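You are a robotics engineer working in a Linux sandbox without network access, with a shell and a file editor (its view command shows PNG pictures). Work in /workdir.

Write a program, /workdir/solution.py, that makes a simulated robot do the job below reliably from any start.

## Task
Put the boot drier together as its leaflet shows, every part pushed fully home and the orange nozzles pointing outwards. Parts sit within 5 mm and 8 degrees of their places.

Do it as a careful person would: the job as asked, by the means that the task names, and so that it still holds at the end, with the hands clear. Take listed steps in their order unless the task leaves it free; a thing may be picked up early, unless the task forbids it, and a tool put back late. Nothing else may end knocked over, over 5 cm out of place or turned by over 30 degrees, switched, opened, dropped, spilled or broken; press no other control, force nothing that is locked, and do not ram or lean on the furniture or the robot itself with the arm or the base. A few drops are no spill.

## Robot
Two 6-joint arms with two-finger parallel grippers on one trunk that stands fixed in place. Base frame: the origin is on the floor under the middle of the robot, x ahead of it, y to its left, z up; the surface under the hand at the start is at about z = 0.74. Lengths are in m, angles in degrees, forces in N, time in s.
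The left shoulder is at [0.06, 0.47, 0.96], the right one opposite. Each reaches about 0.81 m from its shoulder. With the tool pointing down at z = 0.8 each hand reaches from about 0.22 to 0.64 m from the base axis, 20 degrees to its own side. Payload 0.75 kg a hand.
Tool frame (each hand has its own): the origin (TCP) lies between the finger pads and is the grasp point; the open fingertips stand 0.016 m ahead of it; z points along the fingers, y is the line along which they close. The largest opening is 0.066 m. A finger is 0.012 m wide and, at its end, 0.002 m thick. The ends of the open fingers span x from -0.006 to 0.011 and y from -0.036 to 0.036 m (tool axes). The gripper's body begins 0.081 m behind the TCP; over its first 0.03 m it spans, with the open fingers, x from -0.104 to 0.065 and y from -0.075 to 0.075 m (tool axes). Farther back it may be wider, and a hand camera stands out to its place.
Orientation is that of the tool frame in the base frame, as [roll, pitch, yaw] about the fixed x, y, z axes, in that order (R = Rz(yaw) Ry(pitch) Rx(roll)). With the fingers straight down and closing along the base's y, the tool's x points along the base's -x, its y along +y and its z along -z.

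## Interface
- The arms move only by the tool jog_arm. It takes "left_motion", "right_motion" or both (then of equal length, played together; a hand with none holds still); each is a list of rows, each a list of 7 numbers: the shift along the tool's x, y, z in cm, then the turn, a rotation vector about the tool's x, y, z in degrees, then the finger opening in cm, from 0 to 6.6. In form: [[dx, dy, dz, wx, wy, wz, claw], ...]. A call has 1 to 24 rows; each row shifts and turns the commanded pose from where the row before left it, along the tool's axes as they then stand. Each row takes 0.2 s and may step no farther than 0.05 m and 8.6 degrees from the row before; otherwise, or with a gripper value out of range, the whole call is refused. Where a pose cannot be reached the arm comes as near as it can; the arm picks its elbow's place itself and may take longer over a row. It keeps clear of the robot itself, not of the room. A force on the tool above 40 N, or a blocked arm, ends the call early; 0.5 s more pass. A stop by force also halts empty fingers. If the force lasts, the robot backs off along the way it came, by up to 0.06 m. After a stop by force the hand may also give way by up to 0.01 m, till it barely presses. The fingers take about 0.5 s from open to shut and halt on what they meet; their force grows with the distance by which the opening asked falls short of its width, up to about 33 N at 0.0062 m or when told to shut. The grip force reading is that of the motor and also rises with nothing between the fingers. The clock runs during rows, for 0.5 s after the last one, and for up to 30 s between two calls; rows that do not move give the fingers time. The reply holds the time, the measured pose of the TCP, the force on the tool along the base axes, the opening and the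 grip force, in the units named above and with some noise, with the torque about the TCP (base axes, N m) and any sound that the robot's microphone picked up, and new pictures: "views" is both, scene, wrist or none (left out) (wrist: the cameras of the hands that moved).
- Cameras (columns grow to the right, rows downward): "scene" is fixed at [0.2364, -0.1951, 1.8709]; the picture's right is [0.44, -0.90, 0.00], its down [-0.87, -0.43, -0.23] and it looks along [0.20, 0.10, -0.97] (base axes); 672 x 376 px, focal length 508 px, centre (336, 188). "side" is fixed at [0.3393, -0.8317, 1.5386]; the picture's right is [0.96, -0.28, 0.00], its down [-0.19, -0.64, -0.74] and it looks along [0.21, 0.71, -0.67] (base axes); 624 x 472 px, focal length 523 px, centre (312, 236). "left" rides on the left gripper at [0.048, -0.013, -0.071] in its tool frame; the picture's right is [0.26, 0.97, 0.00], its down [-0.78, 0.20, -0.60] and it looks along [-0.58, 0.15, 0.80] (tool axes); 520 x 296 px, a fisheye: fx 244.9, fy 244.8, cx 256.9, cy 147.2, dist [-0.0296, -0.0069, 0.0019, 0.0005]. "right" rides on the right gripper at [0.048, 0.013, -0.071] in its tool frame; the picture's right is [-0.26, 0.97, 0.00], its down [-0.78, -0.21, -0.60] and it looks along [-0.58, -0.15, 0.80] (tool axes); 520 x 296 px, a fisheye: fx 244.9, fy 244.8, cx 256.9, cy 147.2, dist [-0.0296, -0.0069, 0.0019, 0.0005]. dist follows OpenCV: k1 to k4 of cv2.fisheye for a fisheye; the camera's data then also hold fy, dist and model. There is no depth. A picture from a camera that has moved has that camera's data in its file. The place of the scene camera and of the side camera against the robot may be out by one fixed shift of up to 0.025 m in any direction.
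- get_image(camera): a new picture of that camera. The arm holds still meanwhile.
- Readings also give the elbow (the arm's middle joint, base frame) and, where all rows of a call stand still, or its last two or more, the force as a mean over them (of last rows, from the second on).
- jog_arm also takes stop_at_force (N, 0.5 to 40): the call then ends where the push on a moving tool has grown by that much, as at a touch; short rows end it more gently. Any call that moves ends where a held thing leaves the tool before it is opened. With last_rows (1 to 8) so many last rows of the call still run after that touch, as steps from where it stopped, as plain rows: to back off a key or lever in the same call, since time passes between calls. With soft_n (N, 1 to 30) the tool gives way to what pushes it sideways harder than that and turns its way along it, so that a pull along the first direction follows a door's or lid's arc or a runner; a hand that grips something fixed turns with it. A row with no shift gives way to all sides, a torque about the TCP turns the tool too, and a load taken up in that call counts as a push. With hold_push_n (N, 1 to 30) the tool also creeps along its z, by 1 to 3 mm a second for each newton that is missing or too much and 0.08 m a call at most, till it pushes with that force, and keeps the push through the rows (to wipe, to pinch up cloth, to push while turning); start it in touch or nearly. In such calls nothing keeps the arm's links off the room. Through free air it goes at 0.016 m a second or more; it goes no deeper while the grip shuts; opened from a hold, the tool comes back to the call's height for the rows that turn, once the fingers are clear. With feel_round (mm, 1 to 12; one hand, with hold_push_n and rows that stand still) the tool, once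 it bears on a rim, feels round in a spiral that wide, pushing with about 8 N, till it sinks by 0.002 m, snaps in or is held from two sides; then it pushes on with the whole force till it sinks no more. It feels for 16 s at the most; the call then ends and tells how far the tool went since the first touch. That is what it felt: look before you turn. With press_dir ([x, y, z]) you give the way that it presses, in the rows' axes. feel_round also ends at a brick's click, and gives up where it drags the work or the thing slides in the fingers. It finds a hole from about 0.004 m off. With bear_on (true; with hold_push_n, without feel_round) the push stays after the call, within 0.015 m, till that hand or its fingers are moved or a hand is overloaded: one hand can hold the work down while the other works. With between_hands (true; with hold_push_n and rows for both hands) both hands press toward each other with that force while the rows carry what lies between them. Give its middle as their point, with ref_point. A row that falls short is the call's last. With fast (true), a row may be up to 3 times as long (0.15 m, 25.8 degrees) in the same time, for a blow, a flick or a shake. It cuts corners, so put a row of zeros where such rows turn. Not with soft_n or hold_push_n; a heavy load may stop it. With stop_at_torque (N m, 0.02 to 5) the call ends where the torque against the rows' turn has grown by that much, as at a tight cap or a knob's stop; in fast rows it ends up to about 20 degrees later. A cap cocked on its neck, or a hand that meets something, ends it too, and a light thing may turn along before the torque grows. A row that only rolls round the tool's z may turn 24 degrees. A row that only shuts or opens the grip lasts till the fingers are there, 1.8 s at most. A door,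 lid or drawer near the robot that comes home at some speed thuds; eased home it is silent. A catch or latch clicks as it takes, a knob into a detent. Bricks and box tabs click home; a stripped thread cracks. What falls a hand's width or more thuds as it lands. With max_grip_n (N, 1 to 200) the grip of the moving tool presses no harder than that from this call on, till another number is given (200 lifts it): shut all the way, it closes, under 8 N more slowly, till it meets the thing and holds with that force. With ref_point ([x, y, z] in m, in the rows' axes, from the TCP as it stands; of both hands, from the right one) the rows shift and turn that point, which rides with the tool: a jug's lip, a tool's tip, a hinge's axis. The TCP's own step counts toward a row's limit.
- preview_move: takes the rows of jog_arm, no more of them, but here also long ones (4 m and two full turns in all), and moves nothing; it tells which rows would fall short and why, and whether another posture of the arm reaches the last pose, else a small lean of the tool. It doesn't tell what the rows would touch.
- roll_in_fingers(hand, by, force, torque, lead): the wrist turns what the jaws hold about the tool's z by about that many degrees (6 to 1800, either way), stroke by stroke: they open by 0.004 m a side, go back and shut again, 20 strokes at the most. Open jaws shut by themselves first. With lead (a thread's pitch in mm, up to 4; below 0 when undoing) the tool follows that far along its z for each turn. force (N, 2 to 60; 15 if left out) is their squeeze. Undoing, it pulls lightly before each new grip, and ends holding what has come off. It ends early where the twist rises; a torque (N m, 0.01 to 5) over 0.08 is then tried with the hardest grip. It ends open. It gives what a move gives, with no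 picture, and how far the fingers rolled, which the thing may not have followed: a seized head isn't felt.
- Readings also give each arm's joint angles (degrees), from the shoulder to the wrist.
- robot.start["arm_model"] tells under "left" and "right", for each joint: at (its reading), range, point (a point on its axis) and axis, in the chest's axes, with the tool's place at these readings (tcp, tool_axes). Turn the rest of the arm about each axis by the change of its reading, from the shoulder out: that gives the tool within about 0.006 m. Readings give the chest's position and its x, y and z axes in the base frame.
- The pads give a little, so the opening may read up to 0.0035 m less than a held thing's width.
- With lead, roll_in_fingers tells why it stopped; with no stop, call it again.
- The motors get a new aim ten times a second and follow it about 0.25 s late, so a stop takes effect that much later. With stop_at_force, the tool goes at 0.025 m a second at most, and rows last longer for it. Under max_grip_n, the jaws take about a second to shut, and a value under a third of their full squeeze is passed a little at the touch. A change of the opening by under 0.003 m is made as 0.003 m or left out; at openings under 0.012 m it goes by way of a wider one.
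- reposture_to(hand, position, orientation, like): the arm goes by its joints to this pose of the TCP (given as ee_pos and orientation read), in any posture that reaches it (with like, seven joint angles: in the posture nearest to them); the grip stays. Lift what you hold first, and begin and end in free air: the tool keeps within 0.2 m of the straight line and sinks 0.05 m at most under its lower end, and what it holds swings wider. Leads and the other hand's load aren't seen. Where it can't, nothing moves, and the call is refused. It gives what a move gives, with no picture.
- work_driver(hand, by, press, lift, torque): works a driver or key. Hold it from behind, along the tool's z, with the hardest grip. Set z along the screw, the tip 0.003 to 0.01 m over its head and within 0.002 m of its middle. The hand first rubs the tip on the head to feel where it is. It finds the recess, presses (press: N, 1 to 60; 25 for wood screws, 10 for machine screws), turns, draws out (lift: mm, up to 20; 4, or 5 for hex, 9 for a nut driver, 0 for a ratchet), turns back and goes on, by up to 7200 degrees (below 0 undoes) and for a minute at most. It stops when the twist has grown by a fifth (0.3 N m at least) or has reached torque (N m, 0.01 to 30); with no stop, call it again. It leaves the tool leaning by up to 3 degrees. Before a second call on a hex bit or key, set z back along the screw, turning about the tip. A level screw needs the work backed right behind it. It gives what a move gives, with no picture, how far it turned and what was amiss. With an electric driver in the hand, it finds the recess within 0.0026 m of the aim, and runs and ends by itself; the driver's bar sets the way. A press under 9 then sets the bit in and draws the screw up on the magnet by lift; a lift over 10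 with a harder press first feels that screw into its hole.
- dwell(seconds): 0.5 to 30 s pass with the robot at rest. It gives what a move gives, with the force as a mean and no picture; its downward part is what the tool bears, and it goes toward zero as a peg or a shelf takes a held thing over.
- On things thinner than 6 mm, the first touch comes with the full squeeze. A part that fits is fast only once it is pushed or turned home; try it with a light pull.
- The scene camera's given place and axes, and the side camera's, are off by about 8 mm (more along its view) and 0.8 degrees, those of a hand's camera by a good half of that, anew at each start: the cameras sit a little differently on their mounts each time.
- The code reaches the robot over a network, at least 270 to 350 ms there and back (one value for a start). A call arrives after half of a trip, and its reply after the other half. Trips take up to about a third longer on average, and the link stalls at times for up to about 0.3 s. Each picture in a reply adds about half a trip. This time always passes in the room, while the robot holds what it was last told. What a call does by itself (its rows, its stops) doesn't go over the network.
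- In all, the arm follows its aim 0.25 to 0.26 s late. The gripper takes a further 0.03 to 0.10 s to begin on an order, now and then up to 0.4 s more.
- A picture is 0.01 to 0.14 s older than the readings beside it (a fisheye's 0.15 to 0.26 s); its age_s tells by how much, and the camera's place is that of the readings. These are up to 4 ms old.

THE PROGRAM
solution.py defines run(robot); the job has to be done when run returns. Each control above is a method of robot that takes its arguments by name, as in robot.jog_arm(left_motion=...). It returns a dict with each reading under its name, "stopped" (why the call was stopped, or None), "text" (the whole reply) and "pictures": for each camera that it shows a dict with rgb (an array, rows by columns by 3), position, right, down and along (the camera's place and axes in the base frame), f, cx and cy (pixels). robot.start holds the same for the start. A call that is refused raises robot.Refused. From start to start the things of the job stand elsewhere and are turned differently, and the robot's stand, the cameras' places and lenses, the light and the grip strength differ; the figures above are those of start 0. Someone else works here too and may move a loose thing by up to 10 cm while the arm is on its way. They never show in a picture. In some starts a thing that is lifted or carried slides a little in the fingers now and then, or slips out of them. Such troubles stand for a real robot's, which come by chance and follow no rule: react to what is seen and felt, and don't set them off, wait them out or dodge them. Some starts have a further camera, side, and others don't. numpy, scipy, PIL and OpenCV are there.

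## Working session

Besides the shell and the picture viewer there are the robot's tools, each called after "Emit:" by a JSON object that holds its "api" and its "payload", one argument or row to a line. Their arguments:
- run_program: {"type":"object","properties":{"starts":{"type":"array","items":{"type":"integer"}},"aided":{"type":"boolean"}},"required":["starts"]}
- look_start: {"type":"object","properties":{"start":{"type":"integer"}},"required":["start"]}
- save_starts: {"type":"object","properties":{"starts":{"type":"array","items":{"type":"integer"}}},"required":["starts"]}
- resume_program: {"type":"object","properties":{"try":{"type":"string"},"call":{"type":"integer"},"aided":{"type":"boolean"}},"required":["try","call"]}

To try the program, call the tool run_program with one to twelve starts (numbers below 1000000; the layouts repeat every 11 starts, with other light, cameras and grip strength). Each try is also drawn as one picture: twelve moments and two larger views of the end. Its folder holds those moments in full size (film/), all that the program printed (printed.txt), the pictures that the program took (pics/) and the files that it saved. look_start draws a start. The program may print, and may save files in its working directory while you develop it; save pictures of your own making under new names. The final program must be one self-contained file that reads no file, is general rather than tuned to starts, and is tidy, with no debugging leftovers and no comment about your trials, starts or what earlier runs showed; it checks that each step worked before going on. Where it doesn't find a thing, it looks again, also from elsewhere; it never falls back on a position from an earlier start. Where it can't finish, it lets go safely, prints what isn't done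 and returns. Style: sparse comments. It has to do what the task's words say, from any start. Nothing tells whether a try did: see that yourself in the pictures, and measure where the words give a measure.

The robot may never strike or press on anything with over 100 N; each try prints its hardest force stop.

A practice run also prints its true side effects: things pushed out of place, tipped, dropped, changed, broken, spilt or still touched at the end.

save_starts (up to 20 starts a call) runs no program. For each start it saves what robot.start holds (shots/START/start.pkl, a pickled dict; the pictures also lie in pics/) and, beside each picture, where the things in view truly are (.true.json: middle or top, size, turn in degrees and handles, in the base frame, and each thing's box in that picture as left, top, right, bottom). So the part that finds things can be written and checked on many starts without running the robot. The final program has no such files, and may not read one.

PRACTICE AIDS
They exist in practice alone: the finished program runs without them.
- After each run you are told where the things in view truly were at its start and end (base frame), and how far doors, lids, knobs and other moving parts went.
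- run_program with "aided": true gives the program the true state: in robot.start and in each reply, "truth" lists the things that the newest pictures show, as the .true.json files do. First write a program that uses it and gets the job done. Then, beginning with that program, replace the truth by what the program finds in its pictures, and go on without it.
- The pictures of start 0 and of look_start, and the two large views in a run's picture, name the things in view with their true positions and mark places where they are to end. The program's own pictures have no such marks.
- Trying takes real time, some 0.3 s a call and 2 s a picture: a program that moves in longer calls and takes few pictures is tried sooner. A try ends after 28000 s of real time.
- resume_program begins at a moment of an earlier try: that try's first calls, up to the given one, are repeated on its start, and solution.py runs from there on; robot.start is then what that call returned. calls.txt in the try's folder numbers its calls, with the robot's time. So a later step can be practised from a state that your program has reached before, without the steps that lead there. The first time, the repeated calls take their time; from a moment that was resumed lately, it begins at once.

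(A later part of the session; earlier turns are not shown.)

```bash
cd /workdir && cat lib/e_arm.py lib/f_world.py
```

```text
from d_vision import *
from dev import trace, record  # dev

# ---------------------------------------------------------------- arms

SIDES, OPEN, EMPTY = ("left", "right"), 0.066, 0.004
DOWN, PAD = np.diag([-1.0, 1, -1, 1]), 0.008 * Z
TOUCH = 8.5  # N upward, more than the joints' friction feigns
# Per joint, in degrees: how far the command stands from the reading by weight (sag), and by friction (play).
SAG_AND_PLAY = np.array([(0, 0.2), (-0.9, 0.55), (-0.6, 0.4), (0, 0.13), (0, 0.13), (0, 0.3)])
STIFFNESS = np.array([1.2, 5, 5, 1, 1, 0.5])  # N m per degree
FLEX = spread(1.2, 0.3)
FAST, SLOW, CREEP = 0.035, 0.01, 0.002  # m per row
# Balls (x, y, z, radius) round a finger and round the rest of the hand.
FINGER = np.array([(2, 1, 13, 4), (1.5, 3, 5, 6.5), (0.5, 6, -6, 9), (-1, 10, -20, 13), (8, 16, -38, 13), (-10, 16, -38, 13),
                   (14, 19, -55, 15), (-15, 19, -55, 15), (0, 21, -76, 22)]) / 1000
HAND = np.array([(0, y, -98, 23) for y in (-55, -28, 0, 28, 55)]
                + [(52, 0, -80, 22), (32, 0, -105, 18), (-82, 0, -105, 30), (-48, 0, -118, 22),
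                   (0, 0, -130, 38), (0, 0, -165, 35), (0, 0, -200, 42)]) / 1000
HAND_SHAPE = block_shape((-22, 22, -72, 72, -118, -81), (-104, -58, -23, 23, -128, -83), (-60, 0, -16, 16, -135, -100),
                         (-32, 32, -36, 36, -235, -115))
LINK_SHAPE = block_shape((-32, 32, -38, 38, -35, 300))


def hand_balls(T, width):
    """Centres and radii of balls round the fingers and the hand, for several poses."""
    aside = np.multiply.outer(np.ones(len(T)) * width / 2, Y)
    C = [apply(T @ shift(side * aside), FINGER[:, :3] * [1, side, 1]) for side in (1, -1)]
    return np.concatenate([*C, apply(T, HAND[:, :3])], 1), np.r_[FINGER[:, 3], FINGER[:, 3], HAND[:, 3]]


class Arm:
    """One arm: its readings, its command, and what is believed of its true pose."""

    def __init__(self, robot, side, belief):
        self.robot, self.side, self.belief = robot, side, belief
        self.chain = Chain(robot.start, side)
        self.root = belief.add(Frame(None, shift(self.chain.shoulder)), spread(3, 0.5))
        self.joints = belief.add(Joints(self.root, self.chain), np.diag([1.3, 1.3, 1.3, 2.6, 2.6, 2.6]) ** 2)
        self.hand = belief.add(Frame(self.joints, np.eye(4)), FLEX)
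        self.mount = inv(self.reading(robot.start)) @ camera_pose(robot.start["pictures"][side])
        self.eye = belief.add(Frame(self.hand, self.mount), spread(4.5, 0.5))
        self.opening, self.width, self.held, self.other, self.adrift = OPEN, None, None, None, True
        self.sag, self.play = SAG_AND_PLAY.T.copy()
        self.unsure = np.array([np.diag([0.3, play / 2]) ** 2 for play in self.play])
        self.read(robot.start)
        self.aim = self.q + self.sag

    @property
    def q(self):
        return self.joints.q

    def reading(self, reply):
        R = Rotation.from_euler("xyz", reply[self.side + "_orientation"], degrees=True).as_matrix()
        return pose(R, reply[self.side + "_ee_pos"])

    def stand(self, T):
        """Takes in a reading of the tool's pose."""
        q = self.chain.solve(shift(-self.chain.shoulder) @ T)[0]
        keep = np.exp(-np.linalg.norm((q - self.q) * [1, 1, 1, 0.5, 0.5, 0.3]) / 30)
        self.joints.q = q
        self.hand.value = small(gap(np.eye(4), self.hand.value) * keep)
        self.belief.loosen(self.hand, FLEX * (1 - keep ** 2), keep)
        self.belief.refresh()

    def read(self, reply):
        self.reply, self.force = reply, np.array(reply[self.side + "_contact_force"])
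        self.squeeze = reply[self.side + "_grasp_force"]
        width = reply[self.side + "_gripper_width"]
        if self.width is None or abs(width - self.width) > 0.0003:
            self.width, self.hand.shape = width, fingers_shape(width)
        self.stand(self.reading(reply))

    def tool(self, q):
        return self.root.T @ self.chain.tool(q + self.joints.value) @ self.hand.value

    def solve(self, T):
        """Readings that bring the tool to these true poses, and how much room they leave (below 0: none)."""
        q, left = self.chain.solve(inv(self.root.T) @ T @ inv(self.hand.value), 0.002)
        bent = q[..., 4] - 14
        q = q - self.joints.value
        free = np.minimum(q - self.chain.limits[:, 0], self.chain.limits[:, 1] - q).min(-1) - 5
        return q, np.minimum((left - 0.005) / 0.025, np.minimum(free, bent) / 15)

    def balls(self, q, width=None):
        """Centres and radii of balls round the fingers, the hand and the forearm."""
        _, fore, _, T = (self.root.T @ link for link in self.chain.links(np.atleast_2d(q) + self.joints.value))
        C, r = hand_balls(T @ self.hand.value, self.opening if width is None else width)
        return np.concatenate([C, apply(fore, np.outer([0, 0.06, 0.12, 0.18, 0.24], Z))], 1), np.r_[r, [0.045] * 5]

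    def solids(self, q=None):
        upper, fore, _, T = (self.root.T @ link for link in self.chain.links((self.q if q is None else q) + self.joints.value))
        return [Solid(upper, LINK_SHAPE), Solid(fore, LINK_SHAPE), Solid(T, HAND_SHAPE), Solid(T, self.hand.shape)]

    def rows(self, aims):
        poses = self.chain.tool(np.array([self.aim, *aims]))
        steps = [gap(A, B) for A, B in zip(poses, poses[1:])]
        return [[*map(float, d[:3] * 100), *map(float, np.degrees(d[3:])), self.opening * 100] for d in steps]

    def jog(self, rows, **options):
        self.read(self.robot.jog_arm(**{self.side + "_motion": rows}, views="none", **options))
        if self.reply["stopped"]:
            self.aim, self.adrift, self.other.adrift = self.q + self.sag, True, True
        return not self.reply["stopped"] and not (self.held and self.width < EMPTY)

    def rest(self, n=1):
        return [[0.0] * 6 + [self.opening * 100]] * n

    def drive(self, aims, pace=FAST):
        """Takes the command through these joint angles. False if the arm was stopped."""
        fine = [self.aim]
        for aim in aims:
            line = self.chain.tool(np.linspace(fine[-1], aim, 9))
            moves = np.array([gap(A, B) for A, B in zip(line, line[1:])]).reshape(8, 2, 3)
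            n = (np.linalg.norm(moves, axis=2) / [pace, 3.6 * pace]).max() * 8
            fine += list(np.linspace(fine[-1], aim, int(n) + 2)[1:])
        for k in range(1, len(fine), 23):
            rows = self.rows(fine[k:k + 23])
            self.aim = fine[k:k + 23][-1]
            if not self.jog(rows + self.rest()):
                return False
            record(self)  # dev
        return True

    def aims(self, path):
        """Commands for a path of readings, with the play taken up beforehand."""
        aims, slack = [], self.aim - self.q - self.sag
        for a, b in zip([self.q, *path], path):
            before, slack = slack, np.where(np.abs(b - a) > 0.015, self.play * np.sign(b - a), slack)
            aims += [a + self.sag + slack] * bool(np.abs(slack - before).max() > 0.3) + [b + self.sag + slack]
        return aims

    def follow(self, path, pace=FAST):
        """Goes through these readings in free air, and learns sag and play from where it ends."""
        began, aims = self.q, self.aims(path)
        if not self.drive(aims, pace) or self.force[2] > TOUCH:
            return False
        if np.abs(self.q - path[-1]).max() > 3:
            trace("OFF", self.q - path[-1], "q", self.q, self.reply[self.side + "_joint angles"])  # dev
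            self.aim, self.adrift = self.q + self.sag, True
            return np.linalg.norm(gap(self.hand.T, self.tool(path[-1])) * [1, 1, 1, 0.3, 0.3, 0.3]) < 0.025
        way, load = np.sign(aims[-1] - path[-1] - self.sag), self.aim - self.q
        self.unsure[:, 0, 0] += (0.03 + min(0.012 * np.linalg.norm(self.q - began), 0.25)) ** 2
        for j in range(6):
            pushed = (load[j] - self.sag[j]) * way[j] > self.play[j]
            if abs(self.q[j] - began[j]) > 0.2 and abs(path[-1][j] - began[j]) > 0.015 or pushed:
                h = np.array([1, way[j]])
                gain = self.unsure[j] @ h / (h @ self.unsure[j] @ h + 0.06 ** 2)
                step = gain * np.clip(load[j] - self.sag[j] - self.play[j] * way[j], -1.2, 1.2)
                self.sag[j], self.play[j] = self.sag[j] + step[0], np.clip(self.play[j] + step[1], 0.03, 1.1)
                self.unsure[j] -= np.outer(gain, h @ self.unsure[j])
        trace("off", self.q - path[-1], "q", self.q, self.reply[self.side + "_joint angles"], level=1 + (np.abs(self.q - path[-1]).max() < 1))  # dev
        return True

    def slide(self, T, pace=SLOW):
        """Goes straight to a true pose."""
        return self.follow(self.solve(between(self.hand.T, T, 0.02))[0], pace)

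    def push(self, T, force, point, pace):
        """Goes toward a true pose in touch with something, bending the joints' springs for a force at a point."""
        J = adjoint(shift(-point) @ self.hand.T) @ self.joints.rates()
        path, bent = self.solve(between(self.hand.T, T, 0.02))[0], np.degrees(force @ J[:3]) / STIFFNESS
        if not force.any():
            return self.drive(self.aims(path), pace)
        self.adrift |= bool(np.linalg.norm(J[:3] @ bent) > 0.03)
        return self.drive(path + self.sag + bent + self.play * np.clip((path[-1] - self.q) / 0.2, -1, 1), pace)

    def feel(self):
        """Feels round on the rim that the held part bears on, and pushes it in where it sinks."""
        load = self.aim - self.q
        if self.jog(self.rest(2), hold_push_n=8, feel_round=5, press_dir=(-self.hand.T[2, :3]).tolist()):
            self.aim, self.adrift = self.q + load, True

    def trim(self, T, point, tolerance):
        """A small step toward a pose, judged at a point, that spares the heavy joints a change of direction."""
        A = adjoint(shift(-point) @ self.hand.T) / tolerance[:, None]
        e, J = A @ gap(self.hand.T, T), A @ self.joints.rates()
        best = (np.inf, None)
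        for mask in range(8):
            free = [j for j in range(6) if not mask >> j & 1]
            step = np.zeros(6)
            step[free] = np.linalg.solve(J[:, free].T @ J[:, free] + 0.5 * np.eye(len(free)), J[:, free].T @ e)
            crossing = np.abs(self.play * np.sign(step) - (self.aim - self.q - self.sag))[free]
            cost = np.sum((e - J @ step) ** 2) + np.sum(((0.03 + 0.15 * crossing) * np.linalg.norm(J[:, free], axis=0)) ** 2)
            best = min(best, (cost, mask, step))
        return self.follow([self.q + best[2]], CREEP)

    def miss(self, T, point):
        """What is left to go to a pose, at a point and along the world's axes."""
        return adjoint(shift(-point) @ self.hand.T) @ gap(self.hand.T, T)

    def settle(self, T, point, tolerance, tries=3):
        for _ in range(tries):
            miss = self.miss(T, point)
            if np.all(np.abs(miss) < tolerance):
                break
            far = np.linalg.norm(miss[:3]) > 0.012 or np.linalg.norm(miss[3:]) > 0.07
            if not (self.slide(T) if far else self.trim(T, point, tolerance)):
                return False
        return True

    def relax(self):
        """Takes the command back to where the arm stands."""
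        return self.drive([self.q + self.sag], SLOW)

    def anchor(self):
        """Sets the command anew, in free air, after something has shifted it."""
        aim = self.q + self.sag
        T = shift(self.chain.shoulder) @ self.chain.tool(aim)
        try:
            self.read(self.robot.reposture_to(
                hand=self.side, position=T[:3, 3].tolist(), like=np.insert(aim, 2, 0).tolist(),
                orientation=Rotation.from_matrix(T[:3, :3]).as_euler("xyz", degrees=True).tolist()))
            self.aim, self.adrift = aim, False
        except self.robot.Refused:
            pass

    def grip(self, opening):
        self.opening = opening
        return self.jog(self.rest(3))
from e_arm import *
from dev import trace, snap  # dev

# ---------------------------------------------------------------- the parts


class Kind:
    """A sort of part: its shape, the ways it can lie, and the ways to take it."""

    def __init__(self, name, shape, count, undersides, pinches, twofold=True):
        self.name, self.shape, self.count, self.twofold = name, shape, count, twofold
        self.rests = [np.eye(4)]
        for down in map(unit, np.array(undersides, float).reshape(-1, 3)):
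            R = turn(unit(np.cross(down, -Z)), np.degrees(np.arccos(-down[2])))
            self.rests.append(shift(-Z * apply(R, shape.V)[:, 2].min()) @ R)
        grasps = []
        for axis, point, width, cost, *behind in pinches:
            for side, tilt in product((axis, -axis), range(-130, 131, 10)):
                G = (shift(np.array(point) / 1000) @ turn(axis, tilt)
                     @ pose(np.c_[np.cross(side, -Z), side, -Z]) @ shift(-Z * (8 + sum(behind)) / 1000))
                for spare, tight in ((28, 0), (14, 1.5))[:1 + (width < 50)]:
                    opening = min(OPEN, (width + spare) / 1000)
                    C, r = hand_balls(G @ shift(np.outer([0, -0.015, -0.03], Z)), opening)
                    if (distance(C, [Solid(np.eye(4), shape)]) - r - 0.006 * (r > 0.016)).min() > 0.001:
                        grasps.append((G, width / 1000, opening, cost + tight + (max(abs(tilt) - 20, 0) / 50) ** 2))
        self.grasps, self.widths, self.openings, self.costs = map(np.array, zip(*grasps))

    def alike(self, k):
        return np.abs(self.grasps[:, :3, 1:3] - self.grasps[k, :3, 1:3]).max((1, 2)) < 0.2

    def rest_of(self, T):
        return int(np.argmax([R[2, :3] @ T[2, :3] for R in self.rests]))


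def pipe_kind(name, height):
    pinches = [(axis, (0, 0, z), width, cost) for axis, width in ((X, 42), (Y, 34))
               for z, cost in ((height - SPIGOT - 18, 0), (height * 0.5, 1), (height * 0.25, 2))]
    return Kind(name, pipe_shape(height), 2, [X, Y], pinches)


# A pinch is an axis, a point and a width (mm), a cost, and how much farther back than usual the fingers stay.
SPIGOTS = [(x, y) for y in (40, -40) for x in (70, -70)]
BASE = Kind("base", base_shape(), 1, [], [(axis, (x, y, BASE_TOP + 13), width, 0) for x, y in SPIGOTS
                                          for axis, width in ((X, 34.5), (Y, 26.5))], twofold=False)
FILTER = Kind("filter", filter_shape(), 1, [X, Y],
              [(X, (0, 0, 53), 11.5, 0), (Y, (0, 0, 52), 35.5, 1.5), (Y, (0, 0, 51), 35.5, 6, 6)])
LONG_PIPE, SHORT_PIPE = pipe_kind("long pipe", LONG), pipe_kind("short pipe", SHORT)
NOZZLE = Kind("nozzle", nozzle_shape(), 2, [Y, -Y, (0.88, 0, -0.47), (-0.78, 0, 0.62), (-0.98, 0, 0.2)],
              [(Y, (2, 0, 40), 34.5, 0), (Y, (0, 0, 16), 34, 3), (X, (0, 0, 15), 42, 3)], twofold=False)
PADDLE = Kind("paddle", paddle_shape(), 2, [(0, 0.986, 0.167), (0.99, 0, -0.14)],
              [(Y, (0, 0, 58), 16, 0), (X, (0, 0, 55), 54, 3), (X, (0, 0, 55), 54, 6, 5), (X, (0, 0, 14), 42, 4)])
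KINDS = [BASE, LONG_PIPE, SHORT_PIPE, NOZZLE, PADDLE, FILTER]


class Part(Frame):
    def __init__(self, kind, T):
< truncated lines 277-309 >
...l(GRID.shape[:2], np.inf), np.full(GRID.shape[:2], RIM)
        self.rearward = 0.5 * X  # where the base's back points; the longer, the surer

    def of(self, kind):
        return [p for p in self.parts if p.kind is kind]

    def missing(self):
        return [kind for kind in KINDS if len(self.of(kind)) < kind.count]

    def forget(self, part):
        for p in [p for p in self.parts if part in p.line()]:
            trace("forget", p.kind.name, p.T[:3, 3])  # dev
            self.parts.remove(p)
            self.belief.drop(p)

    def put(self, part, support, T, cov):
        """Takes a part to stand at about T, whatever was believed of it before."""
        if part in self.parts:
            self.belief.drop(part)
        else:
            self.parts.append(part)
        part.parent, part.value = support, inv(support.T) @ T if support else T
        part.sightings = part.misses = 0
        self.belief.add(part, cov)

    def shoot(self, arm):
        picture = self.robot.get_image(camera=arm.side)["pictures"][arm.side]
        snap(self, arm.side, picture)  # dev
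        arm.stand(camera_pose(picture) @ inv(arm.mount))
        return View(picture, arm.eye)

    def screens(self, view):
        found = [PLATFORM, *self.parts]
        for arm in self.arms.values():
            found += [arm.hand] if view.eye is arm.eye else arm.solids()
        return found

    def calibrate(self, arm, view):
        """Finds where a hand's camera sits, by the outline of its fingers."""
        fit = Fit(self.belief, view, [arm.hand], []).search()
        trace("fingers", arm.side, round(fit.quality(arm.hand), 2))  # dev
        good = bool(fit.quality(arm.hand) > 0.35)
        fit.keep([arm.hand] * good)
        return good

    def held(self, part):
        return any(arm.held is part for arm in self.arms.values())

    def laden(self, part):
        return any(p.parent is part for p in self.parts)

    def slack(self, part, mm, degrees):
        """The spread of a part that has slid on the table or between the fingers."""
        if part.parent is None:
            return world_spread(part.T, (mm, mm, mm / 8), (degrees / 8, degrees / 8, degrees))
        if not self.held(part):
            return spread((mm / 8, mm / 8, mm / 2), degrees / 6)
        A = adjoint(inv(part.value) @ shift(PAD))
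        return A @ spread((mm, mm / 8, mm), (degrees / 4, degrees, degrees / 4)) @ A.T

    def jumps(self, part, wide):
        """Where a part may have got to unnoticed: slid and swung between the pads, or risen and cocked in its seat."""
        if part.parent is None:
            return [part.value] * (not wide)
        if self.laden(part):
            return []
        if not self.held(part):
            middle = shift(part.shape.middle)
            return [shift(Z * up) @ part.value @ middle @ turn(X, a) @ inv(middle)
                    for up, a in product((0, 0.01, 0.02), (-24, 24) if wide else (-12, 0, 12))]
        down = unit(-part.parent.T[2, :3] * [1, 0, 1])
        return [shift(down * slid + PAD) @ turn(Y, a) @ shift(-PAD) @ part.value
                for slid, a in product(np.arange(-1, 6) * 0.008, (-48, -32, 32, 48) if wide else (-16, 0, 16))]

    def refit(self, view, part, screens, wide=False):
        """Fits one part where it is thought to be and where it may have got to, and returns the best fit."""
        belief, tight, best = self.belief, self.belief.P.copy(), None
        was = part.value  # dev
        belief.loosen(part, self.slack(part, *((7, 10) if part.parent is None else (3, 6) if self.held(part) else (16, 18))))
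        for part.value, belief.P in [(part.value, tight), *product(self.jumps(part, wide), [belief.P])]:
            belief.refresh()
            fit = Fit(belief, view, [part], screens).search(1 if part.parent else 3)
            trace("    try", round(fit.evidence, 1), round(fit.quality(part), 2), int(fit.shown[part]), level=3)  # dev
            if best is None:
                best = (fit.evidence + 6 + 0.06 * fit.shown[part], fit, fit.z, belief.P)
            elif fit.evidence > best[0] and fit.quality(part) > 0.55:
                best = (fit.evidence, fit, fit.z, belief.P)
            fit.go(0 * fit.z)
        _, fit, z, belief.P = best
        fit.go(z)
        fit.keep([part] * bool(fit.quality(part) > 0.5))
        trace("  refit", part.kind.name, round(fit.quality(part), 2), int(fit.shown[part]), f"JUMP{(gap(was, part.value) * 1000).round().astype(int).tolist()}".replace(" ", "") * (best[3] is not tight))  # dev
        return fit

    def track(self, view):
        """Fits the known parts that a view should show, and returns those that it does show."""
        screens, eye, fits = self.screens(view), view.eye.T[:3, 3], {}
        near = [p for p in self.parts if np.linalg.norm(apply(p.T, p.shape.middle) - eye) < 0.55]
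        shown = [p for p in near if outline(view, p, screens)[3].sum() > 12]
        unsure = [p for p in shown if self.held(p) or p.parent and not p.sightings and not self.laden(p)]
        steady = [p for p in shown if p not in unsure]
        telling = lambda part: fits[part].shown[part] > (70 if part.kind is BASE else 20)
        if steady:
            fit = Fit(self.belief, view, steady, screens).search()
            fit.keep([p for p in steady if fit.quality(p) > 0.5])
            fits = dict.fromkeys(steady, fit)
            unsure += [p for p in steady if fit.quality(p) <= 0.5 and telling(p)]
            trace("track", [(p.kind.name[:5], round(fit.quality(p), 2), int(fit.shown[p])) for p in steady], round(float(fit.z @ fit.z), 1))  # dev
        for part in sorted(unsure, key=lambda p: len(p.line())):
            fits[part] = self.refit(view, part, screens)
            if fits[part].quality(part) <= 0.5 and self.jumps(part, True):
                fits[part] = self.refit(view, part, screens, True)
        for part, fit in fits.items():
            if fit.quality(part) > 0.5:
                part.misses, part.sightings = 0, part.sightings + bool(fit.hits[part] > 20)
            elif telling(part):
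                part.misses += (fit.quality(part) < 0.35 and not part.seated) + (self.covered(view, part, screens) < 0.4)
        snap(self, view)  # dev
        return [part for part, fit in fits.items() if fit.quality(part) > 0.5]

    def face_base(self, view, base):
        """Tells the base's front from its back by the dark panel, over all views so far."""
        eye, votes = view.eye.T[:3, 3], np.copysign(np.linalg.norm(self.rearward), self.rearward @ base.T[:3, 1])
        for side in (-1, 1):
            P = apply(base.T, np.array([(x, side * 75, z) for z in (27, 46) for x in range(-90, 91, 5)]) / 1000)
            U = view.project(P)
            clear = view.inside(U) & (cast(eye, unit(P - eye), self.screens(view))[0] > np.linalg.norm(P - eye, axis=1) - 0.003)
            clear = clear.reshape(2, -1).all(0) & (np.linalg.norm(np.subtract(*np.split(U, 2)), axis=1) > 5)
            panel, wall = view.lookup(view.rgb[..., 0] + 1, U).reshape(2, -1)[:, clear]
            if len(panel) > 8:
                votes += side * clear.mean() * np.clip((np.percentile(panel / wall, 25) - 0.6) / 0.15, -1, 1)
        self.rearward = base.T[:3, 1] * np.clip(votes, -5, 5)
        trace("facing", round(votes, 2), int(heading(base.T[:, 0])), level=1 + (2 < votes))  # dev
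        if votes < 0:
            self.belief.turn_round(base)

    def covered(self, view, part, screens):
        """The share of a part's expected outline that has its colour inside."""
        i, U, n, w = outline(view, part, screens)
        w = w * ~part.shape.flat[i] * (part.kind is not BASE)
        return (w @ view.lookup(view.likeness(part.shape.tone), U - 2.5 * n) + 3) / (w.sum() + 3)

    def guesses(self, view, kind):
        """Poses at which a kind's silhouette covers its colour best, among pixels that nothing known explains."""
        S, eye, found = kind.shape, view.eye.T[:3, 3], []
        border, cell = (7, 90) if kind is BASE else (3, 40)
        decks = self.of(BASE) if self.dropped else []
        pixels = np.stack(np.meshgrid(*[np.arange(0.5, n, 2) for n in view.size]), -1)
        rays = view.rays(pixels.reshape(-1, 2))
        screens = [b for b in self.screens(view) if b not in decks]
        hidden = (cast(eye, rays, screens)[1] >= 0).reshape(pixels.shape[:2]) | ~view.inside(pixels)
        like = view.likeness(S.tone)
        like = np.where(np.kron(hidden, np.ones((2, 2)))[:len(like), :like.shape[1]], np.minimum(like + 0.3, 0.5), like)
        U = np.argwhere(cv2.blur(like, (2 * border - 1,) * 2) > 0.65)[:, ::-1]
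        rays = view.rays(U)
        like = np.pad(like, 300, constant_values=0.4).astype(np.float32)
        for rest in kind.rests:
            middle, upright = apply(rest, S.middle), rest is kind.rests[0]
            level = lambda z: eye + rays * ((TABLE + z + middle[2] - eye[2]) / np.minimum(rays[:, 2:], -1e-3))
            up = distance(level(0.062) * [1, 1, 0] + Z * (TABLE + 0.03), decks) <= 0.01
            P = np.where(up[:, None], level(0.062), level(0.002))
            cells = np.where(in_area(P) & (rays[:, 2] < -0.45), (U // cell) @ [2, 1000] + up, -1)
            for c in np.unique(cells[cells >= 0]):
                k, best = np.flatnonzero(cells == c), []
                at, low, high = P[k].mean(0), U[k].min(0), U[k].max(0)
                half = kind is BASE or (kind.twofold and upright)
                for yaw in range(0, 180 if half else 360, 6 if kind is BASE else 15) if len(k) > 12 else ():
                    T = shift(at) @ turn(Z, yaw) @ shift(-middle) @ rest
                    stamp, corner = silhouette(view, Solid(T, S), border)
                    (x0, y0), (x1, y1) = low + corner + 300, high + corner + 301 + stamp.shape[::-1]
                    if min(x0, y0) >= 0 and x1 < like.shape[1] and y1 < len(like):
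                        score = cv2.matchTemplate(like[y0:y1, x0:x1], stamp, cv2.TM_CCORR)[tuple((U[k] - low).T[::-1])]
                        best.append((score.max() - 0.05 * (not upright), kind, shift(P[k[score.argmax()]] - at) @ T))
                found += [g for g in sorted(best, key=lambda g: -g[0])[:5] if g[0] > 0.42]
        return found

    def probe(self, view, kind, T, keep=False):
        """Fits a new part from a guess, and returns the evidence for it."""
        part = Part(kind, shift(-Z * 0.002 * (kind is BASE)) @ T)
        mm, degrees = (0.3, 0.1) if kind is BASE else (2, 0.5) if lean(T) < 5 else (3, 5)
        if apply(T, kind.shape.V)[:, 2].min() > TABLE + 0.02:
            mm, degrees, part.hidden_below = 8, 12, -1.0
        self.belief.add(part, world_spread(T, (7, 7, mm), (degrees, degrees, 12)))
        screens = self.screens(view)
        fit = Fit(self.belief, view, [part], screens).search(2)
        whole, (free, shown) = rim(view, part), (outline(view, part, others) for others in ((), screens))
        seen = shown[3] @ ~kind.shape.flat[shown[0]] / (free[3] @ ~kind.shape.flat[free[0]] + 1) * view.inside(whole[1]).mean()
        sound = fit.quality(part) > 0.6 and fit.shown[part] > 18 and seen > 0.6 and self.covered(view, part, screens) > 0.8
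        trace("  probe", kind.name, part.T[:3, 3], int(lean(T)), int(heading(part.T[:, 0])), round(fit.quality(part), 2), int(fit.shown[part]), round(seen, 2), round(self.covered(view, part, screens), 2), round(fit.evidence, 1), keep, level=2 - bool(keep))  # dev
        fit.keep([part] if keep and sound else [])
        if keep and sound:
            self.parts.append(part)
        else:
            self.belief.drop(part)
        return fit.evidence - 0.5 * (fit.shown[part] - fit.hits[part]) - 6 * (lean(T) > 5), sound

    def detect(self, view, kinds):
        """Adds the parts of these kinds that a view shows and that are not known yet."""
        self.hints = [(kind, T) for kind, T in self.hints if not (kind in self.missing() and self.probe(view, kind, T, keep=True)[1])]
        for tone in (LIGHT, ORANGE, TEAL, GREEN, DARK):
            if not any(k.shape.tone == tone for k in kinds):
                continue
            rivals = [k for k in KINDS if k.shape.tone == tone]
            guesses, failures = sorted((g for k in rivals for g in self.guesses(view, k)), key=lambda g: -g[0]), 0
            place = lambda kind, T: view.project(apply(T, kind.shape.middle))
            while guesses and failures < 3 and any(k in self.missing() for k in rivals):
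                score, kind, T = guesses[0]
                radius = view.f[0] * (0.08 if kind is BASE else 0.025) / np.linalg.norm(T[:3, 3] - view.eye.T[:3, 3])
                close = [np.linalg.norm(place(*g[1:]) - place(kind, T)) < radius for g in guesses]
                tries = []
                for g in [g for g, c in zip(guesses, close) if c and g[0] > score - 0.15]:
                    if len(tries) < 6 and not any(g[1] is k and np.linalg.norm(gap(U, g[2])[3:]) < 0.5 for k, U in tries):
                        tries.append(g[1:])
                if kind is BASE:
                    tries = [(k, U @ turn(Z, a)) for k, U in tries[:2] for a in (0, 180)]
                guesses = [g for g, c in zip(guesses, close) if not c]
                evidence, sound, kind, T = max(((*self.probe(view, k, U), k, U) for k, U in tries), key=lambda r: r[0])
                if evidence > 2 and sound and kind in self.missing():
                    self.probe(view, kind, T, keep=True)
                    rays = view.rays(np.array([place(*g[1:]) for g in guesses]).reshape(-1, 2))
                    guesses = [g for g, who in zip(guesses, cast(view.eye.T[:3, 3], rays, self.parts)[1]) if who < 0]
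                else:
                    failures += 1
        snap(self, view)  # dev

    def map_trays(self):
        """The rim of a tray may be anywhere near the parts that it holds."""
        places = np.reshape([p.T[:2, 3] for p in self.parts if p.kind is not BASE], (-1, 2))
        self.rims = np.where(cKDTree(places).query(GRID[..., :2])[0] < 0.16, RIM, 0.003)

    def map_cloth(self, view):
        """Maps the distance from cloth, which is whatever coloured thing on the table is no part."""
        U = view.project(GRID).reshape(-1, 2)
        clear = view.inside(U) & (cast(view.eye.T[:3, 3], view.rays(U), self.screens(view))[1] < 0)
        like = cv2.morphologyEx(view.likeness(None), cv2.MORPH_CLOSE, np.ones((9, 9)))
        coloured = view.lookup(like, U) > 0.5
        self.coloured += (clear & coloured).reshape(self.plain.shape)
        self.plain += (clear & ~coloured).reshape(self.plain.shape)
        mask = cv2.morphologyEx((self.coloured > 1.5 * self.plain + 0.5).astype(np.uint8), cv2.MORPH_OPEN, np.ones((5, 5)))
        for contour in cv2.findContours(mask, cv2.RETR_EXTERNAL, cv2.CHAIN_APPROX_NONE)[0]:
            cv2.fillConvexPoly(mask, cv2.convexHull(contour), 1)
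        outside, within = (cv2.distanceTransform(m, cv2.DIST_L2, 3) * CELL for m in (1 - mask, mask))
        self.cloth = outside - within
```

```bash
cd /workdir && cat lib/g_plan.py lib/b_shapes.py
```

```text
from f_world import *

# ---------------------------------------------------------------- planning

BACK, RISE, MARGIN, REGRASP = 0.055, 0.045, 0.04, 10
Pick = namedtuple("Pick", "cost arm part grasp angle", defaults=(np.inf, None, None, None, 0))


def cheapest(picks):
    return min(picks, key=lambda pick: pick.cost, default=Pick())


def askew(G, degrees):
    """Grasps turned about the upright through their pads: the part swings in as the fingers shut."""
    pad = shift((G @ shift(PAD))[..., :3, 3])
    return pad @ turn(Z, degrees) @ inv(pad) @ G


class Room:
    """What one arm has to keep clear of."""

    def __init__(self, world, arm, skip=(), alone=False):
        self.arm, self.cloth, self.rims = arm, world.cloth, world.rims
        self.bodies = [PLATFORM, LEAFLET] + [p for p in world.parts if p not in skip and p is not arm.held]
        self.bodies += [Solid(T, kind.shape) for kind, T in world.hints if kind in world.missing()]
        self.others = [] if alone else [arm.other.balls(arm.other.q)]
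        self.load = apply(arm.held.value, arm.held.shape.P[::8]) if arm.held and not alone else np.zeros((0, 3))

    def clearance(self, q, width=None):
        """For each posture: the distance from the nearest hard thing, and the height over cloth."""
        C, r = self.arm.balls(q, width)
        own = np.linalg.norm(C[:, 2 * len(FINGER):-8, None] - C[:, None, -5:], axis=-1) - r[2 * len(FINGER):-8, None] - 0.025
        C, r = np.concatenate([C, apply(self.arm.tool(q), self.load)], 1), np.r_[r, np.zeros(len(self.load))]
        far = np.minimum(distance(C, self.bodies), C[..., 2] - TABLE - on_grid(self.rims, C) * (r > 0.014))
        for D, s in self.others:
            far = np.minimum(far, cKDTree(D[0]).query(C)[0] - s.max() - 0.01)
        heap = np.minimum(r - 1.5 * on_grid(self.cloth, C), 0.11)
        over = np.where(heap > 0, C[..., 2] - r - TABLE - heap, 1.0).min(1)
        return np.where(own.min((1, 2)) > 0, (far - r).min(1), -1.0), over

    def allows(self, T):
        q, room = self.arm.solve(T[None])
        return room[0] > 0 and self.clearance(q)[0][0] > 0.01

    def near_other(self, q):
        C = self.arm.balls(np.linspace(self.arm.q, q, 8))[0]
        return min(cKDTree(D[0]).query(C)[0].min() for D, _ in self.others) < 0.2

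    def costs(self, G, openings, among=True):
        """What it costs to take or leave a part with the hand at these poses; infinite where it won't do."""
        q, room = self.arm.solve(np.stack([G, G @ shift(-Z * BACK / 2), G @ shift(-Z * BACK), shift(Z * RISE) @ G]))
        room = np.where(np.abs(q - q[0]).max((0, 2)) < 50, np.minimum(room[0], room.min(0) + 0.15), -1)
        costs, k = np.full(len(G), np.inf), np.flatnonzero((room > 0) & among)
        if len(k):
            widths = np.tile(np.broadcast_to(openings, len(G))[k], 4)
            hard, over = (a.reshape(4, -1).min(0) for a in self.clearance(q[:, k].reshape(-1, 6), widths))
            costs[k] = np.where(hard > 0.003, 3 * np.maximum(1 - room[k], 0) ** 2 + 10 * np.maximum(1 - hard / 0.02, 0) ** 2
                                + 100 * np.maximum(0.005 - over, 0), np.inf)
        return costs

    def risk(self, q, floor):
        hard, over = self.clearance(q)
        return np.where(hard < floor, np.inf, 1 + 30 * np.maximum(1 - hard / MARGIN, 0) ** 2 + 300 * np.maximum(0.02 - over, 0))

    def route(self, goal):
        """A safe way by the joints, or None. Legs between raised postures are checked only once they look best."""
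        arm, line = self.arm, np.linspace(self.arm.q, goal, 4)
        floor = min(0.012, self.clearance(line[[0, 3]])[0].min() - 0.002)
        nodes = [line[[0, 3]]]
        for q in line:
            T = arm.tool(q)
            inward = unit((arm.root.T[:3, 3] - T[:3, 3]) * [1, 1, 0])
            moves = [Z * up + inward * back - T[:3, 2] * out
                     for up in (0.04, 0.1, 0.17, 0.25) for back in (0, 0.07, 0.15) for out in (0, 0.06)]
            Q, room = arm.solve(shift(np.array(moves)) @ T)
            nodes.append(Q[(room > -0.2) & (np.abs(Q - q).max(1) < 70) & (self.risk(Q, floor) < 12)])
        nodes = np.vstack(nodes)
        C, risk = arm.balls(nodes)[0][:, ::4], self.risk(nodes, floor)
        length = np.linalg.norm(C[:, None] - C, axis=-1).max(-1) + 0.001 * np.abs(nodes[:, None] - nodes).max(-1)
        hoped, known = 1.5 * length + 0.02 * (risk[:, None] + risk), np.full(length.shape, np.nan)
        for n in range(700):
            costs = np.where(np.isnan(known), hoped * (1 + n / 100 + (n / 300) ** 4), known)
            total, before = dijkstra(costs, indices=1, return_predecessors=True)
            if not np.isfinite(total[0]):
                return None
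            way = [0]
            while way[-1] != 1:
                way.append(before[way[-1]])
            unknown = [leg for leg in zip(way, way[1:]) if np.isnan(known[leg])]
            if not unknown:
                return list(nodes[way[1:]])
            a, b = max(unknown, key=lambda leg: length[leg])
            risks = self.risk(np.linspace(nodes[a], nodes[b], int(length[a, b] / 0.012) + 2), floor)
            known[a, b] = known[b, a] = length[a, b] * risks.mean() + 0.02


class Plan:
    """What it costs to bring a part to a seat from each grasp, and from each place where it may change hands."""

    def __init__(self, world, part, seats, spots=()):
        kind, self.world, self.part = part.kind, world, part
        self.rooms = [Room(world, arm, [part], alone=True) for arm in world.arms.values()]
        rests = [shift(-apply(kind.rests[n], kind.shape.middle) * [1, 1, 0]) @ kind.rests[n] for n in {0, part.rest}]
        self.places = np.array([*seats] + [shift(p) @ turn(Z, a) @ R for p, a, R in product(spots, range(0, 360, 30), rests)])
        self.left = np.where(np.arange(len(self.places)) < len(seats), 0, np.inf)
        costs = np.array([self.grips(T) for T in self.places])
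        for _ in range(4):
            self.onward = (costs + self.left[:, None, None]).min(0) + kind.costs
            self.left = np.minimum(self.left, (costs + self.onward).min((1, 2)) + REGRASP)

    def add_as_held(self, spots, cost):
        """Adds places where the part is let go of as it hangs, though it may topple."""
        R = pose(self.part.T[:3, :3])
        V = apply(R, self.part.shape.V)
        low = shift(-V[V[:, 2].argmin()]) @ R
        more = [shift(p) @ turn(Z, a) @ low for p, a in product(spots, range(0, 360, 30))]
        self.places, self.left = np.array([*self.places, *more]), np.r_[self.left, [cost] * len(more)]

    def grips(self, T):
        return np.array([room.costs(T @ self.part.kind.grasps, self.part.kind.openings) for room in self.rooms])

    def pick(self, angles=(0,)):
        """The best way to take the part where it is, with the hand askew by one of these angles."""
        part, picks = self.part, []
        for (room, onward), angle in product(zip(self.rooms, self.onward), angles):
            G = askew(part.T @ part.kind.grasps, angle)
            if angle:
                costs = Room(self.world, room.arm, alone=True).costs(G, OPEN) + REGRASP / 2 + abs(angle) / 10
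            else:
                costs = room.costs(G, part.kind.openings)
            costs += onward + part.shunned[room.arm.side]
            picks.append(Pick(costs.min(), room.arm, part, costs.argmin(), angle))
        return cheapest(picks)

    def place(self, arm):
        """The cost and the number of the best place for the part as this arm holds it."""
        room, part = self.rooms[SIDES.index(arm.side)], self.part
        costs = room.costs(self.places @ inv(part.value), part.kind.openings[part.grasp]) + self.left
        return costs.min(), costs.argmin()


def lay_bys(world, part):
    """Spots on the bare table where a part can be set down to be taken anew."""
    spots = np.array([(x, y, TABLE) for x, y in product((0.28, 0.37, 0.47), (-0.42, -0.33, -0.24, -0.07, 0.07, 0.24, 0.33, 0.42))])
    free = distance(spots + Z * 0.03, [p for p in world.parts if p is not part]) > 0.03 + np.ptp(part.shape.V, axis=0).max() / 2.4
    return spots[free & (on_grid(world.rims, spots) < RIM) & (on_grid(world.cloth, spots) > 0.085)]


def clear_away(world, part):
    """The best way to take one of the loose parts that hem a part in."""
    near = [p for p in world.parts if p.parent is None and p.kind is not BASE and 0 < np.linalg.norm((p.T - part.T)[:2, 3]) < 0.14]
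    return cheapest(Plan(world, p, shift((lay_bys(world, p) - p.T[:3, 3]) * [1, 1, 0]) @ p.T).pick() for p in near)


def haulage(world, base, way):
    """The hold that draws the base along a way with the least twist, and the part of the way that it manages."""
    d, at = gap(way[0], way[1]), BASE.grasps[:, :3, 3]
    load = unit(np.r_[d[:2], 0.125 * d[5]])
    twist = 0.125 * load[2] - at[:, 0] * load[1] + at[:, 1] * load[0]
    strain = (twist / 0.035) ** 2 + 4 * (BASE.grasps[:, :2, 1] @ load[:2]) ** 2
    best, stretch = Pick(), []
    for arm in world.arms.values():
        room, costs = Room(world, arm, [base], alone=True), np.zeros(len(at))
        shove = np.maximum(unit(at[:, :2] - apply(inv(way[0]), arm.chain.shoulder)[:2]) @ load[:2], 0)
        for n, T in enumerate(way):
            costs = np.maximum(costs, room.costs(T @ BASE.grasps, BASE.openings, np.isfinite(costs)))
            total = costs + BASE.costs + base.shunned[arm.side] + strain + 5 * shove + 3 * (len(way) - 1 - n)
            if n and total.min() < best.cost:
                best, stretch = Pick(total.min(), arm, base, total.argmin()), way[1:n + 1]
            room.bodies = [b for b in room.bodies if b not in world.parts or base not in b.line()]
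    return best, stretch


def viewpoints(world, arm, point, reach, tilts, shun, alone):
    """Postures from which a hand's camera has a point in clear sight, the best first."""
    az, tilt, roll = (a.ravel() for a in np.meshgrid(np.arange(0, 360, 20), tilts, (0, -35, 35, -75, 75, 180)))
    sight = shift(point) @ turn(Z, az) @ turn(Y, -tilt) @ DOWN @ turn(Z, roll) @ shift(-Z * reach)
    q, room = arm.solve(sight @ turn(Y, 15) @ shift(-arm.mount[:3, 3]))
    k = np.flatnonzero(room > 0.1)
    if not len(k):
        return []
    hard, over = Room(world, arm, alone=alone).clearance(q[k], OPEN)
    screens = [PLATFORM, *world.parts] + ([] if alone else arm.other.solids())
    costs = (np.abs(q[k] - arm.q) @ [1, 1, 1, 0.7, 0.7, 0.5] / 250 + np.maximum(1 - room[k], 0) ** 2 + np.abs(roll[k]) / 200
             + 4 * np.maximum(1 - hard / MARGIN, 0) ** 2 + 50 * np.maximum(0.02 - over, 0))
    for n in np.flatnonzero(hard > 0.015):
        eye = sight[k[n], :3, 3]
        rays = unit(point + ring(0.05, 0.05, 0.02, 0)[::2] - eye)
        costs[n] += 4 * np.mean(cast(eye, rays, screens)[0] < reach - 0.05)
        costs[n] += sum(2 * np.exp(-(np.linalg.norm(eye - old) / reach / 0.45) ** 2) for old in shun)
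    return [q[k[n]] for n in np.argsort(costs) if hard[n] > 0.015][:4]
from a_geometry import *

# ---------------------------------------------------------------- shapes, built in mm

DARK, LIGHT, ORANGE, TEAL, GREEN = range(5)
BASE_TOP, SPIGOT, LONG, SHORT = 55.0, 19.5, 158.0, 88.0


def ring(a, b, r, z, x=0.0, y=0.0):
    """Corners of a rounded rectangle, a by b."""
    t = np.radians(np.add.outer([0, 90, 180, 270], [0, 30, 60, 90] if r > 0 else [45]))
    c = np.array([[1, 1], [-1, 1], [-1, -1], [1, -1]])[:, None] * [a / 2 - r, b / 2 - r]
    p = (c + r * np.stack([np.cos(t), np.sin(t)], -1)).reshape(-1, 2) + [x, y]
    return np.c_[p, np.full(len(p), z)]


def upright(width, low, high, x, y):
    return np.array([[x + s * width / 2, y, z] for s, z in ((-1, low), (1, low), (1, high), (-1, high))])


class Shape:
    """Convex solids, with points along their edges and along the borders of their marks."""

    def __init__(self, tone, step=3.0):
        self.tone, self.step, self.solids, self.boxes, self.corners, self.rows = tone, step, [], [], [], []

    def edge(self, a, b, n1, n2, out, tone):
        length = np.linalg.norm(b - a)
        n = max(1, int(round(length / self.step)))
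        for t in (np.arange(n) + 0.5) / n:
            self.rows.append([*(a + (b - a) * t) / 1000, *unit(b - a), *n1, *n2, *out, tone, length / n / 1000])

    def solid(self, *rings, edges=True):
        V = np.vstack(rings).astype(float)
        hull = ConvexHull(V)
        planes = hull.equations[np.unique(hull.equations.round(4), axis=0, return_index=True)[1]]
        self.solids.append((planes[:, :3], planes[:, 3] / 1000))
        self.boxes.append(np.array([V.max(0) + V.min(0), V.max(0) - V.min(0)]) / 2000)
        self.corners.append(V / 1000)
        for i, (corners, neighbours) in enumerate(zip(hull.simplices, hull.neighbors)):
            for k, j in enumerate(neighbours):
                n1, n2 = hull.equations[i, :3], hull.equations[j, :3]
                if edges and j > i and n1 @ n2 < 0.99999:
                    self.edge(V[corners[k - 1]], V[corners[k - 2]], n1, n2, n1 + n2, self.tone)
        return self

    def mark(self, V, normal, tone=DARK, sides=None, inward=False):
        for k in range(len(V)) if sides is None else sides:
            a, b = V[k], V[(k + 1) % len(V)]
            out = unit(np.cross(b - a, normal))
            self.edge(a, b, normal, normal, out * np.sign(out @ (a - V.mean(0))) * (-1 if inward else 1), tone)
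        return self

    def spigot(self, x, y, z):
        top = z + SPIGOT
        self.solid(ring(34.5, 26.5, 3, z, x, y), ring(34.5, 26.5, 3, top - 2, x, y), ring(30.5, 22.5, 2, top, x, y))
        for at, width in ((-12.4, 4.2), (-6, 3.5), (0, 3.5), (6, 3.5), (12.4, 4.2)):
            self.mark(ring(width, 21, 0, top - 1.4, x + at, y), Z)
        return self

    def done(self):
        A = np.array(self.rows).reshape(-1, 17)
        self.P, self.D, self.N1, self.N2, self.out = (A[:, i:i + 3] for i in range(0, 15, 3))
        self.tones, self.length = A[:, 15].astype(int), A[:, 16]
        self.flat, self.V = np.all(self.N1 == self.N2, axis=1), np.vstack(self.corners)
        self.middle = np.average([b[0] for b in self.boxes], 0, [b[1].prod() for b in self.boxes])
        return self


def base_shape():
    S = Shape(LIGHT, 4.0).solid(ring(240, 150, 8, 3), ring(240, 150, 8, BASE_TOP - 4), ring(232, 142, 6, BASE_TOP),
                                ring(234, 144, 6, 0))
    for x in (-70, 70):
        S.spigot(x, -40, BASE_TOP).spigot(x, 40, BASE_TOP)
    return S.mark(ring(14.5, 70.4, 0, BASE_TOP), Z).mark(upright(201, 12, 41.5, 0, -75), -Y).done()


def pipe_shape(height):
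    return Shape(DARK).solid(ring(42, 34, 5, 0), ring(42, 34, 5, height - SPIGOT)).spigot(0, 0, height - SPIGOT).done()


def paddle_shape():
    R = [ring(*r) for r in ((42, 34, 5, 0), (42, 34, 5, 23), (53.5, 16, 5, 41), (54.2, 15.5, 5, 71),
                            (45.5, 13.5, 5, 82), (23, 8.5, 3, 88))]
    S = Shape(TEAL).solid(*R[:2]).solid(*R[1:3]).solid(*R[2:])
    for side in (-1, 1):
        for x in (-15, -5, 5, 15):
            S.mark(upright(2.6, 46, 70, x, side * 8), side * Y, sides=(1, 3))
    return S.done()


def nozzle_shape():
    def section(outer, inner, width, r=4.5, rim=0.0):
        a, b = np.array([outer[0], 0, outer[1]]), np.array([inner[0], 0, inner[1]])
        p = ring(np.linalg.norm(b - a) - 2 * rim, width - 2 * rim, r, 0)
        return (a + b) / 2 + p[:, :1] * unit(b - a) + p[:, 1:2] * Y

    mouth = ((38.5, 77.5), (49, 54), 31.5)
    R = [ring(42, 34, 4.5, 0), ring(42, 34, 4.5, 23), section((-17, 43), (20.5, 30), 34), section((-5, 58), (24, 39.5), 36),
         section((12.5, 69), (30, 44), 35), section(*mouth)]
    S = Shape(ORANGE)
    for a, b in zip(R, R[1:]):
        S.solid(a, b)
    return S.mark(section(*mouth, 0, 2.5), unit(np.array([23.5, 0, 10.5]))).done()


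def filter_shape():
    S = Shape(GREEN, 2.5).solid(ring(14, 70, 1.5, 0), ring(14, 70, 1.5, 38.5), ring(11.5, 67.5, 1, 40))
    S.solid(ring(11.7, 36, 2, 40), ring(11.7, 36, 2, 57.5), ring(7.7, 32, 1, 60))
    for side in (-1, 1):
        S.mark(upright(58, 6, 35.5, 0, side * 7)[:, [1, 0, 2]], side * X, GREEN, inward=True)
    return S.done()


def fingers_shape(width):
    S = Shape(DARK, 2.0)
    for side in (-1, 1):
        place = lambda points: (np.array(points) + Y * width * 500) * [1, side, 1]
        S.solid(place([(x, y, 16) for x in (-3.1, 6.9) for y in (0, 2.25)]),
                place([(18.6, 24.7, -40), (18.6, 26, -40), (-27.7, 6.8, -56), (-27.7, 33.5, -56), (18.6, 8, -56), (18.6, 26, -56)]))
        S.solid(place([(17.4 + 9 * np.cos(a), y, -49.8 + 9 * np.sin(a)) for a in np.arange(18) * np.pi / 9 for y in (8, 26)]))
        S.solid(place([(x, y, z) for x in (-16, 18) for y in (7, 27) for z in (-57, -85)]), edges=False)
    return S.done()


def block_shape(*boxes):
    """Boxes (x from, x to, y from, y to, z from, z to) that hide things or stand in the way."""
    S = Shape(DARK)
    for b in boxes:
        S.solid([(x, y, z) for x in b[:2] for y in b[2:4] for z in b[4:]], edges=False)
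    return S.done()


class Solid:
    def __init__(self, T, shape):
        self.T, self.shape = T, shape


def cast(origin, rays, bodies):
    """Distance, body number and tone of the first solid that each ray meets."""
    far, who = np.full(len(rays), np.inf), np.full(len(rays), -1)
    for k, body in enumerate(bodies):
        o, D = (origin - body.T[:3, 3]) @ body.T[:3, :3], rays @ body.T[:3, :3]
        for (N, d), (middle, half) in zip(body.shape.solids, body.shape.boxes):
            along = D @ (middle - o)
            i = np.flatnonzero((middle - o) @ (middle - o) - np.maximum(along, 0) ** 2 < half @ half)
            if len(i):
                slope = D[i] @ N.T
                s = -(N @ o + d) / np.where(np.abs(slope) < 1e-9, 1e-9, slope)
                enter = np.where(slope < -1e-9, s, -np.inf).max(1)
                leave = np.where(slope >= -1e-9, s, np.inf).min(1)
                hit = (enter < leave) & (enter > 0) & (enter < far[i])
                far[i[hit]], who[i[hit]] = enter[hit], k
    return far, who, np.array([b.shape.tone for b in bodies] + [-1])[who]


def distance(points, bodies):
    """How far points are from the nearest of these bodies, at the least, and up to 0.1 m."""
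    far = np.full(points.shape[:-1], 0.1)
    for body in bodies:
        P = (points - body.T[:3, 3]) @ body.T[:3, :3]
        near = np.all((P > body.shape.V.min(0) - 0.1) & (P < body.shape.V.max(0) + 0.1), axis=-1)
        P = P[near]
        for (N, d), (middle, half) in zip(body.shape.solids, body.shape.boxes) if len(P) else ():
            outside = np.linalg.norm(np.maximum(np.abs(P - middle) - half, 0), axis=-1)
            close = outside < 0.04
            outside[close] = np.maximum((P[close] @ N.T + d).max(-1), outside[close] - (outside[close] == 0))
            far[near] = np.minimum(far[near], outside)
    return far
```

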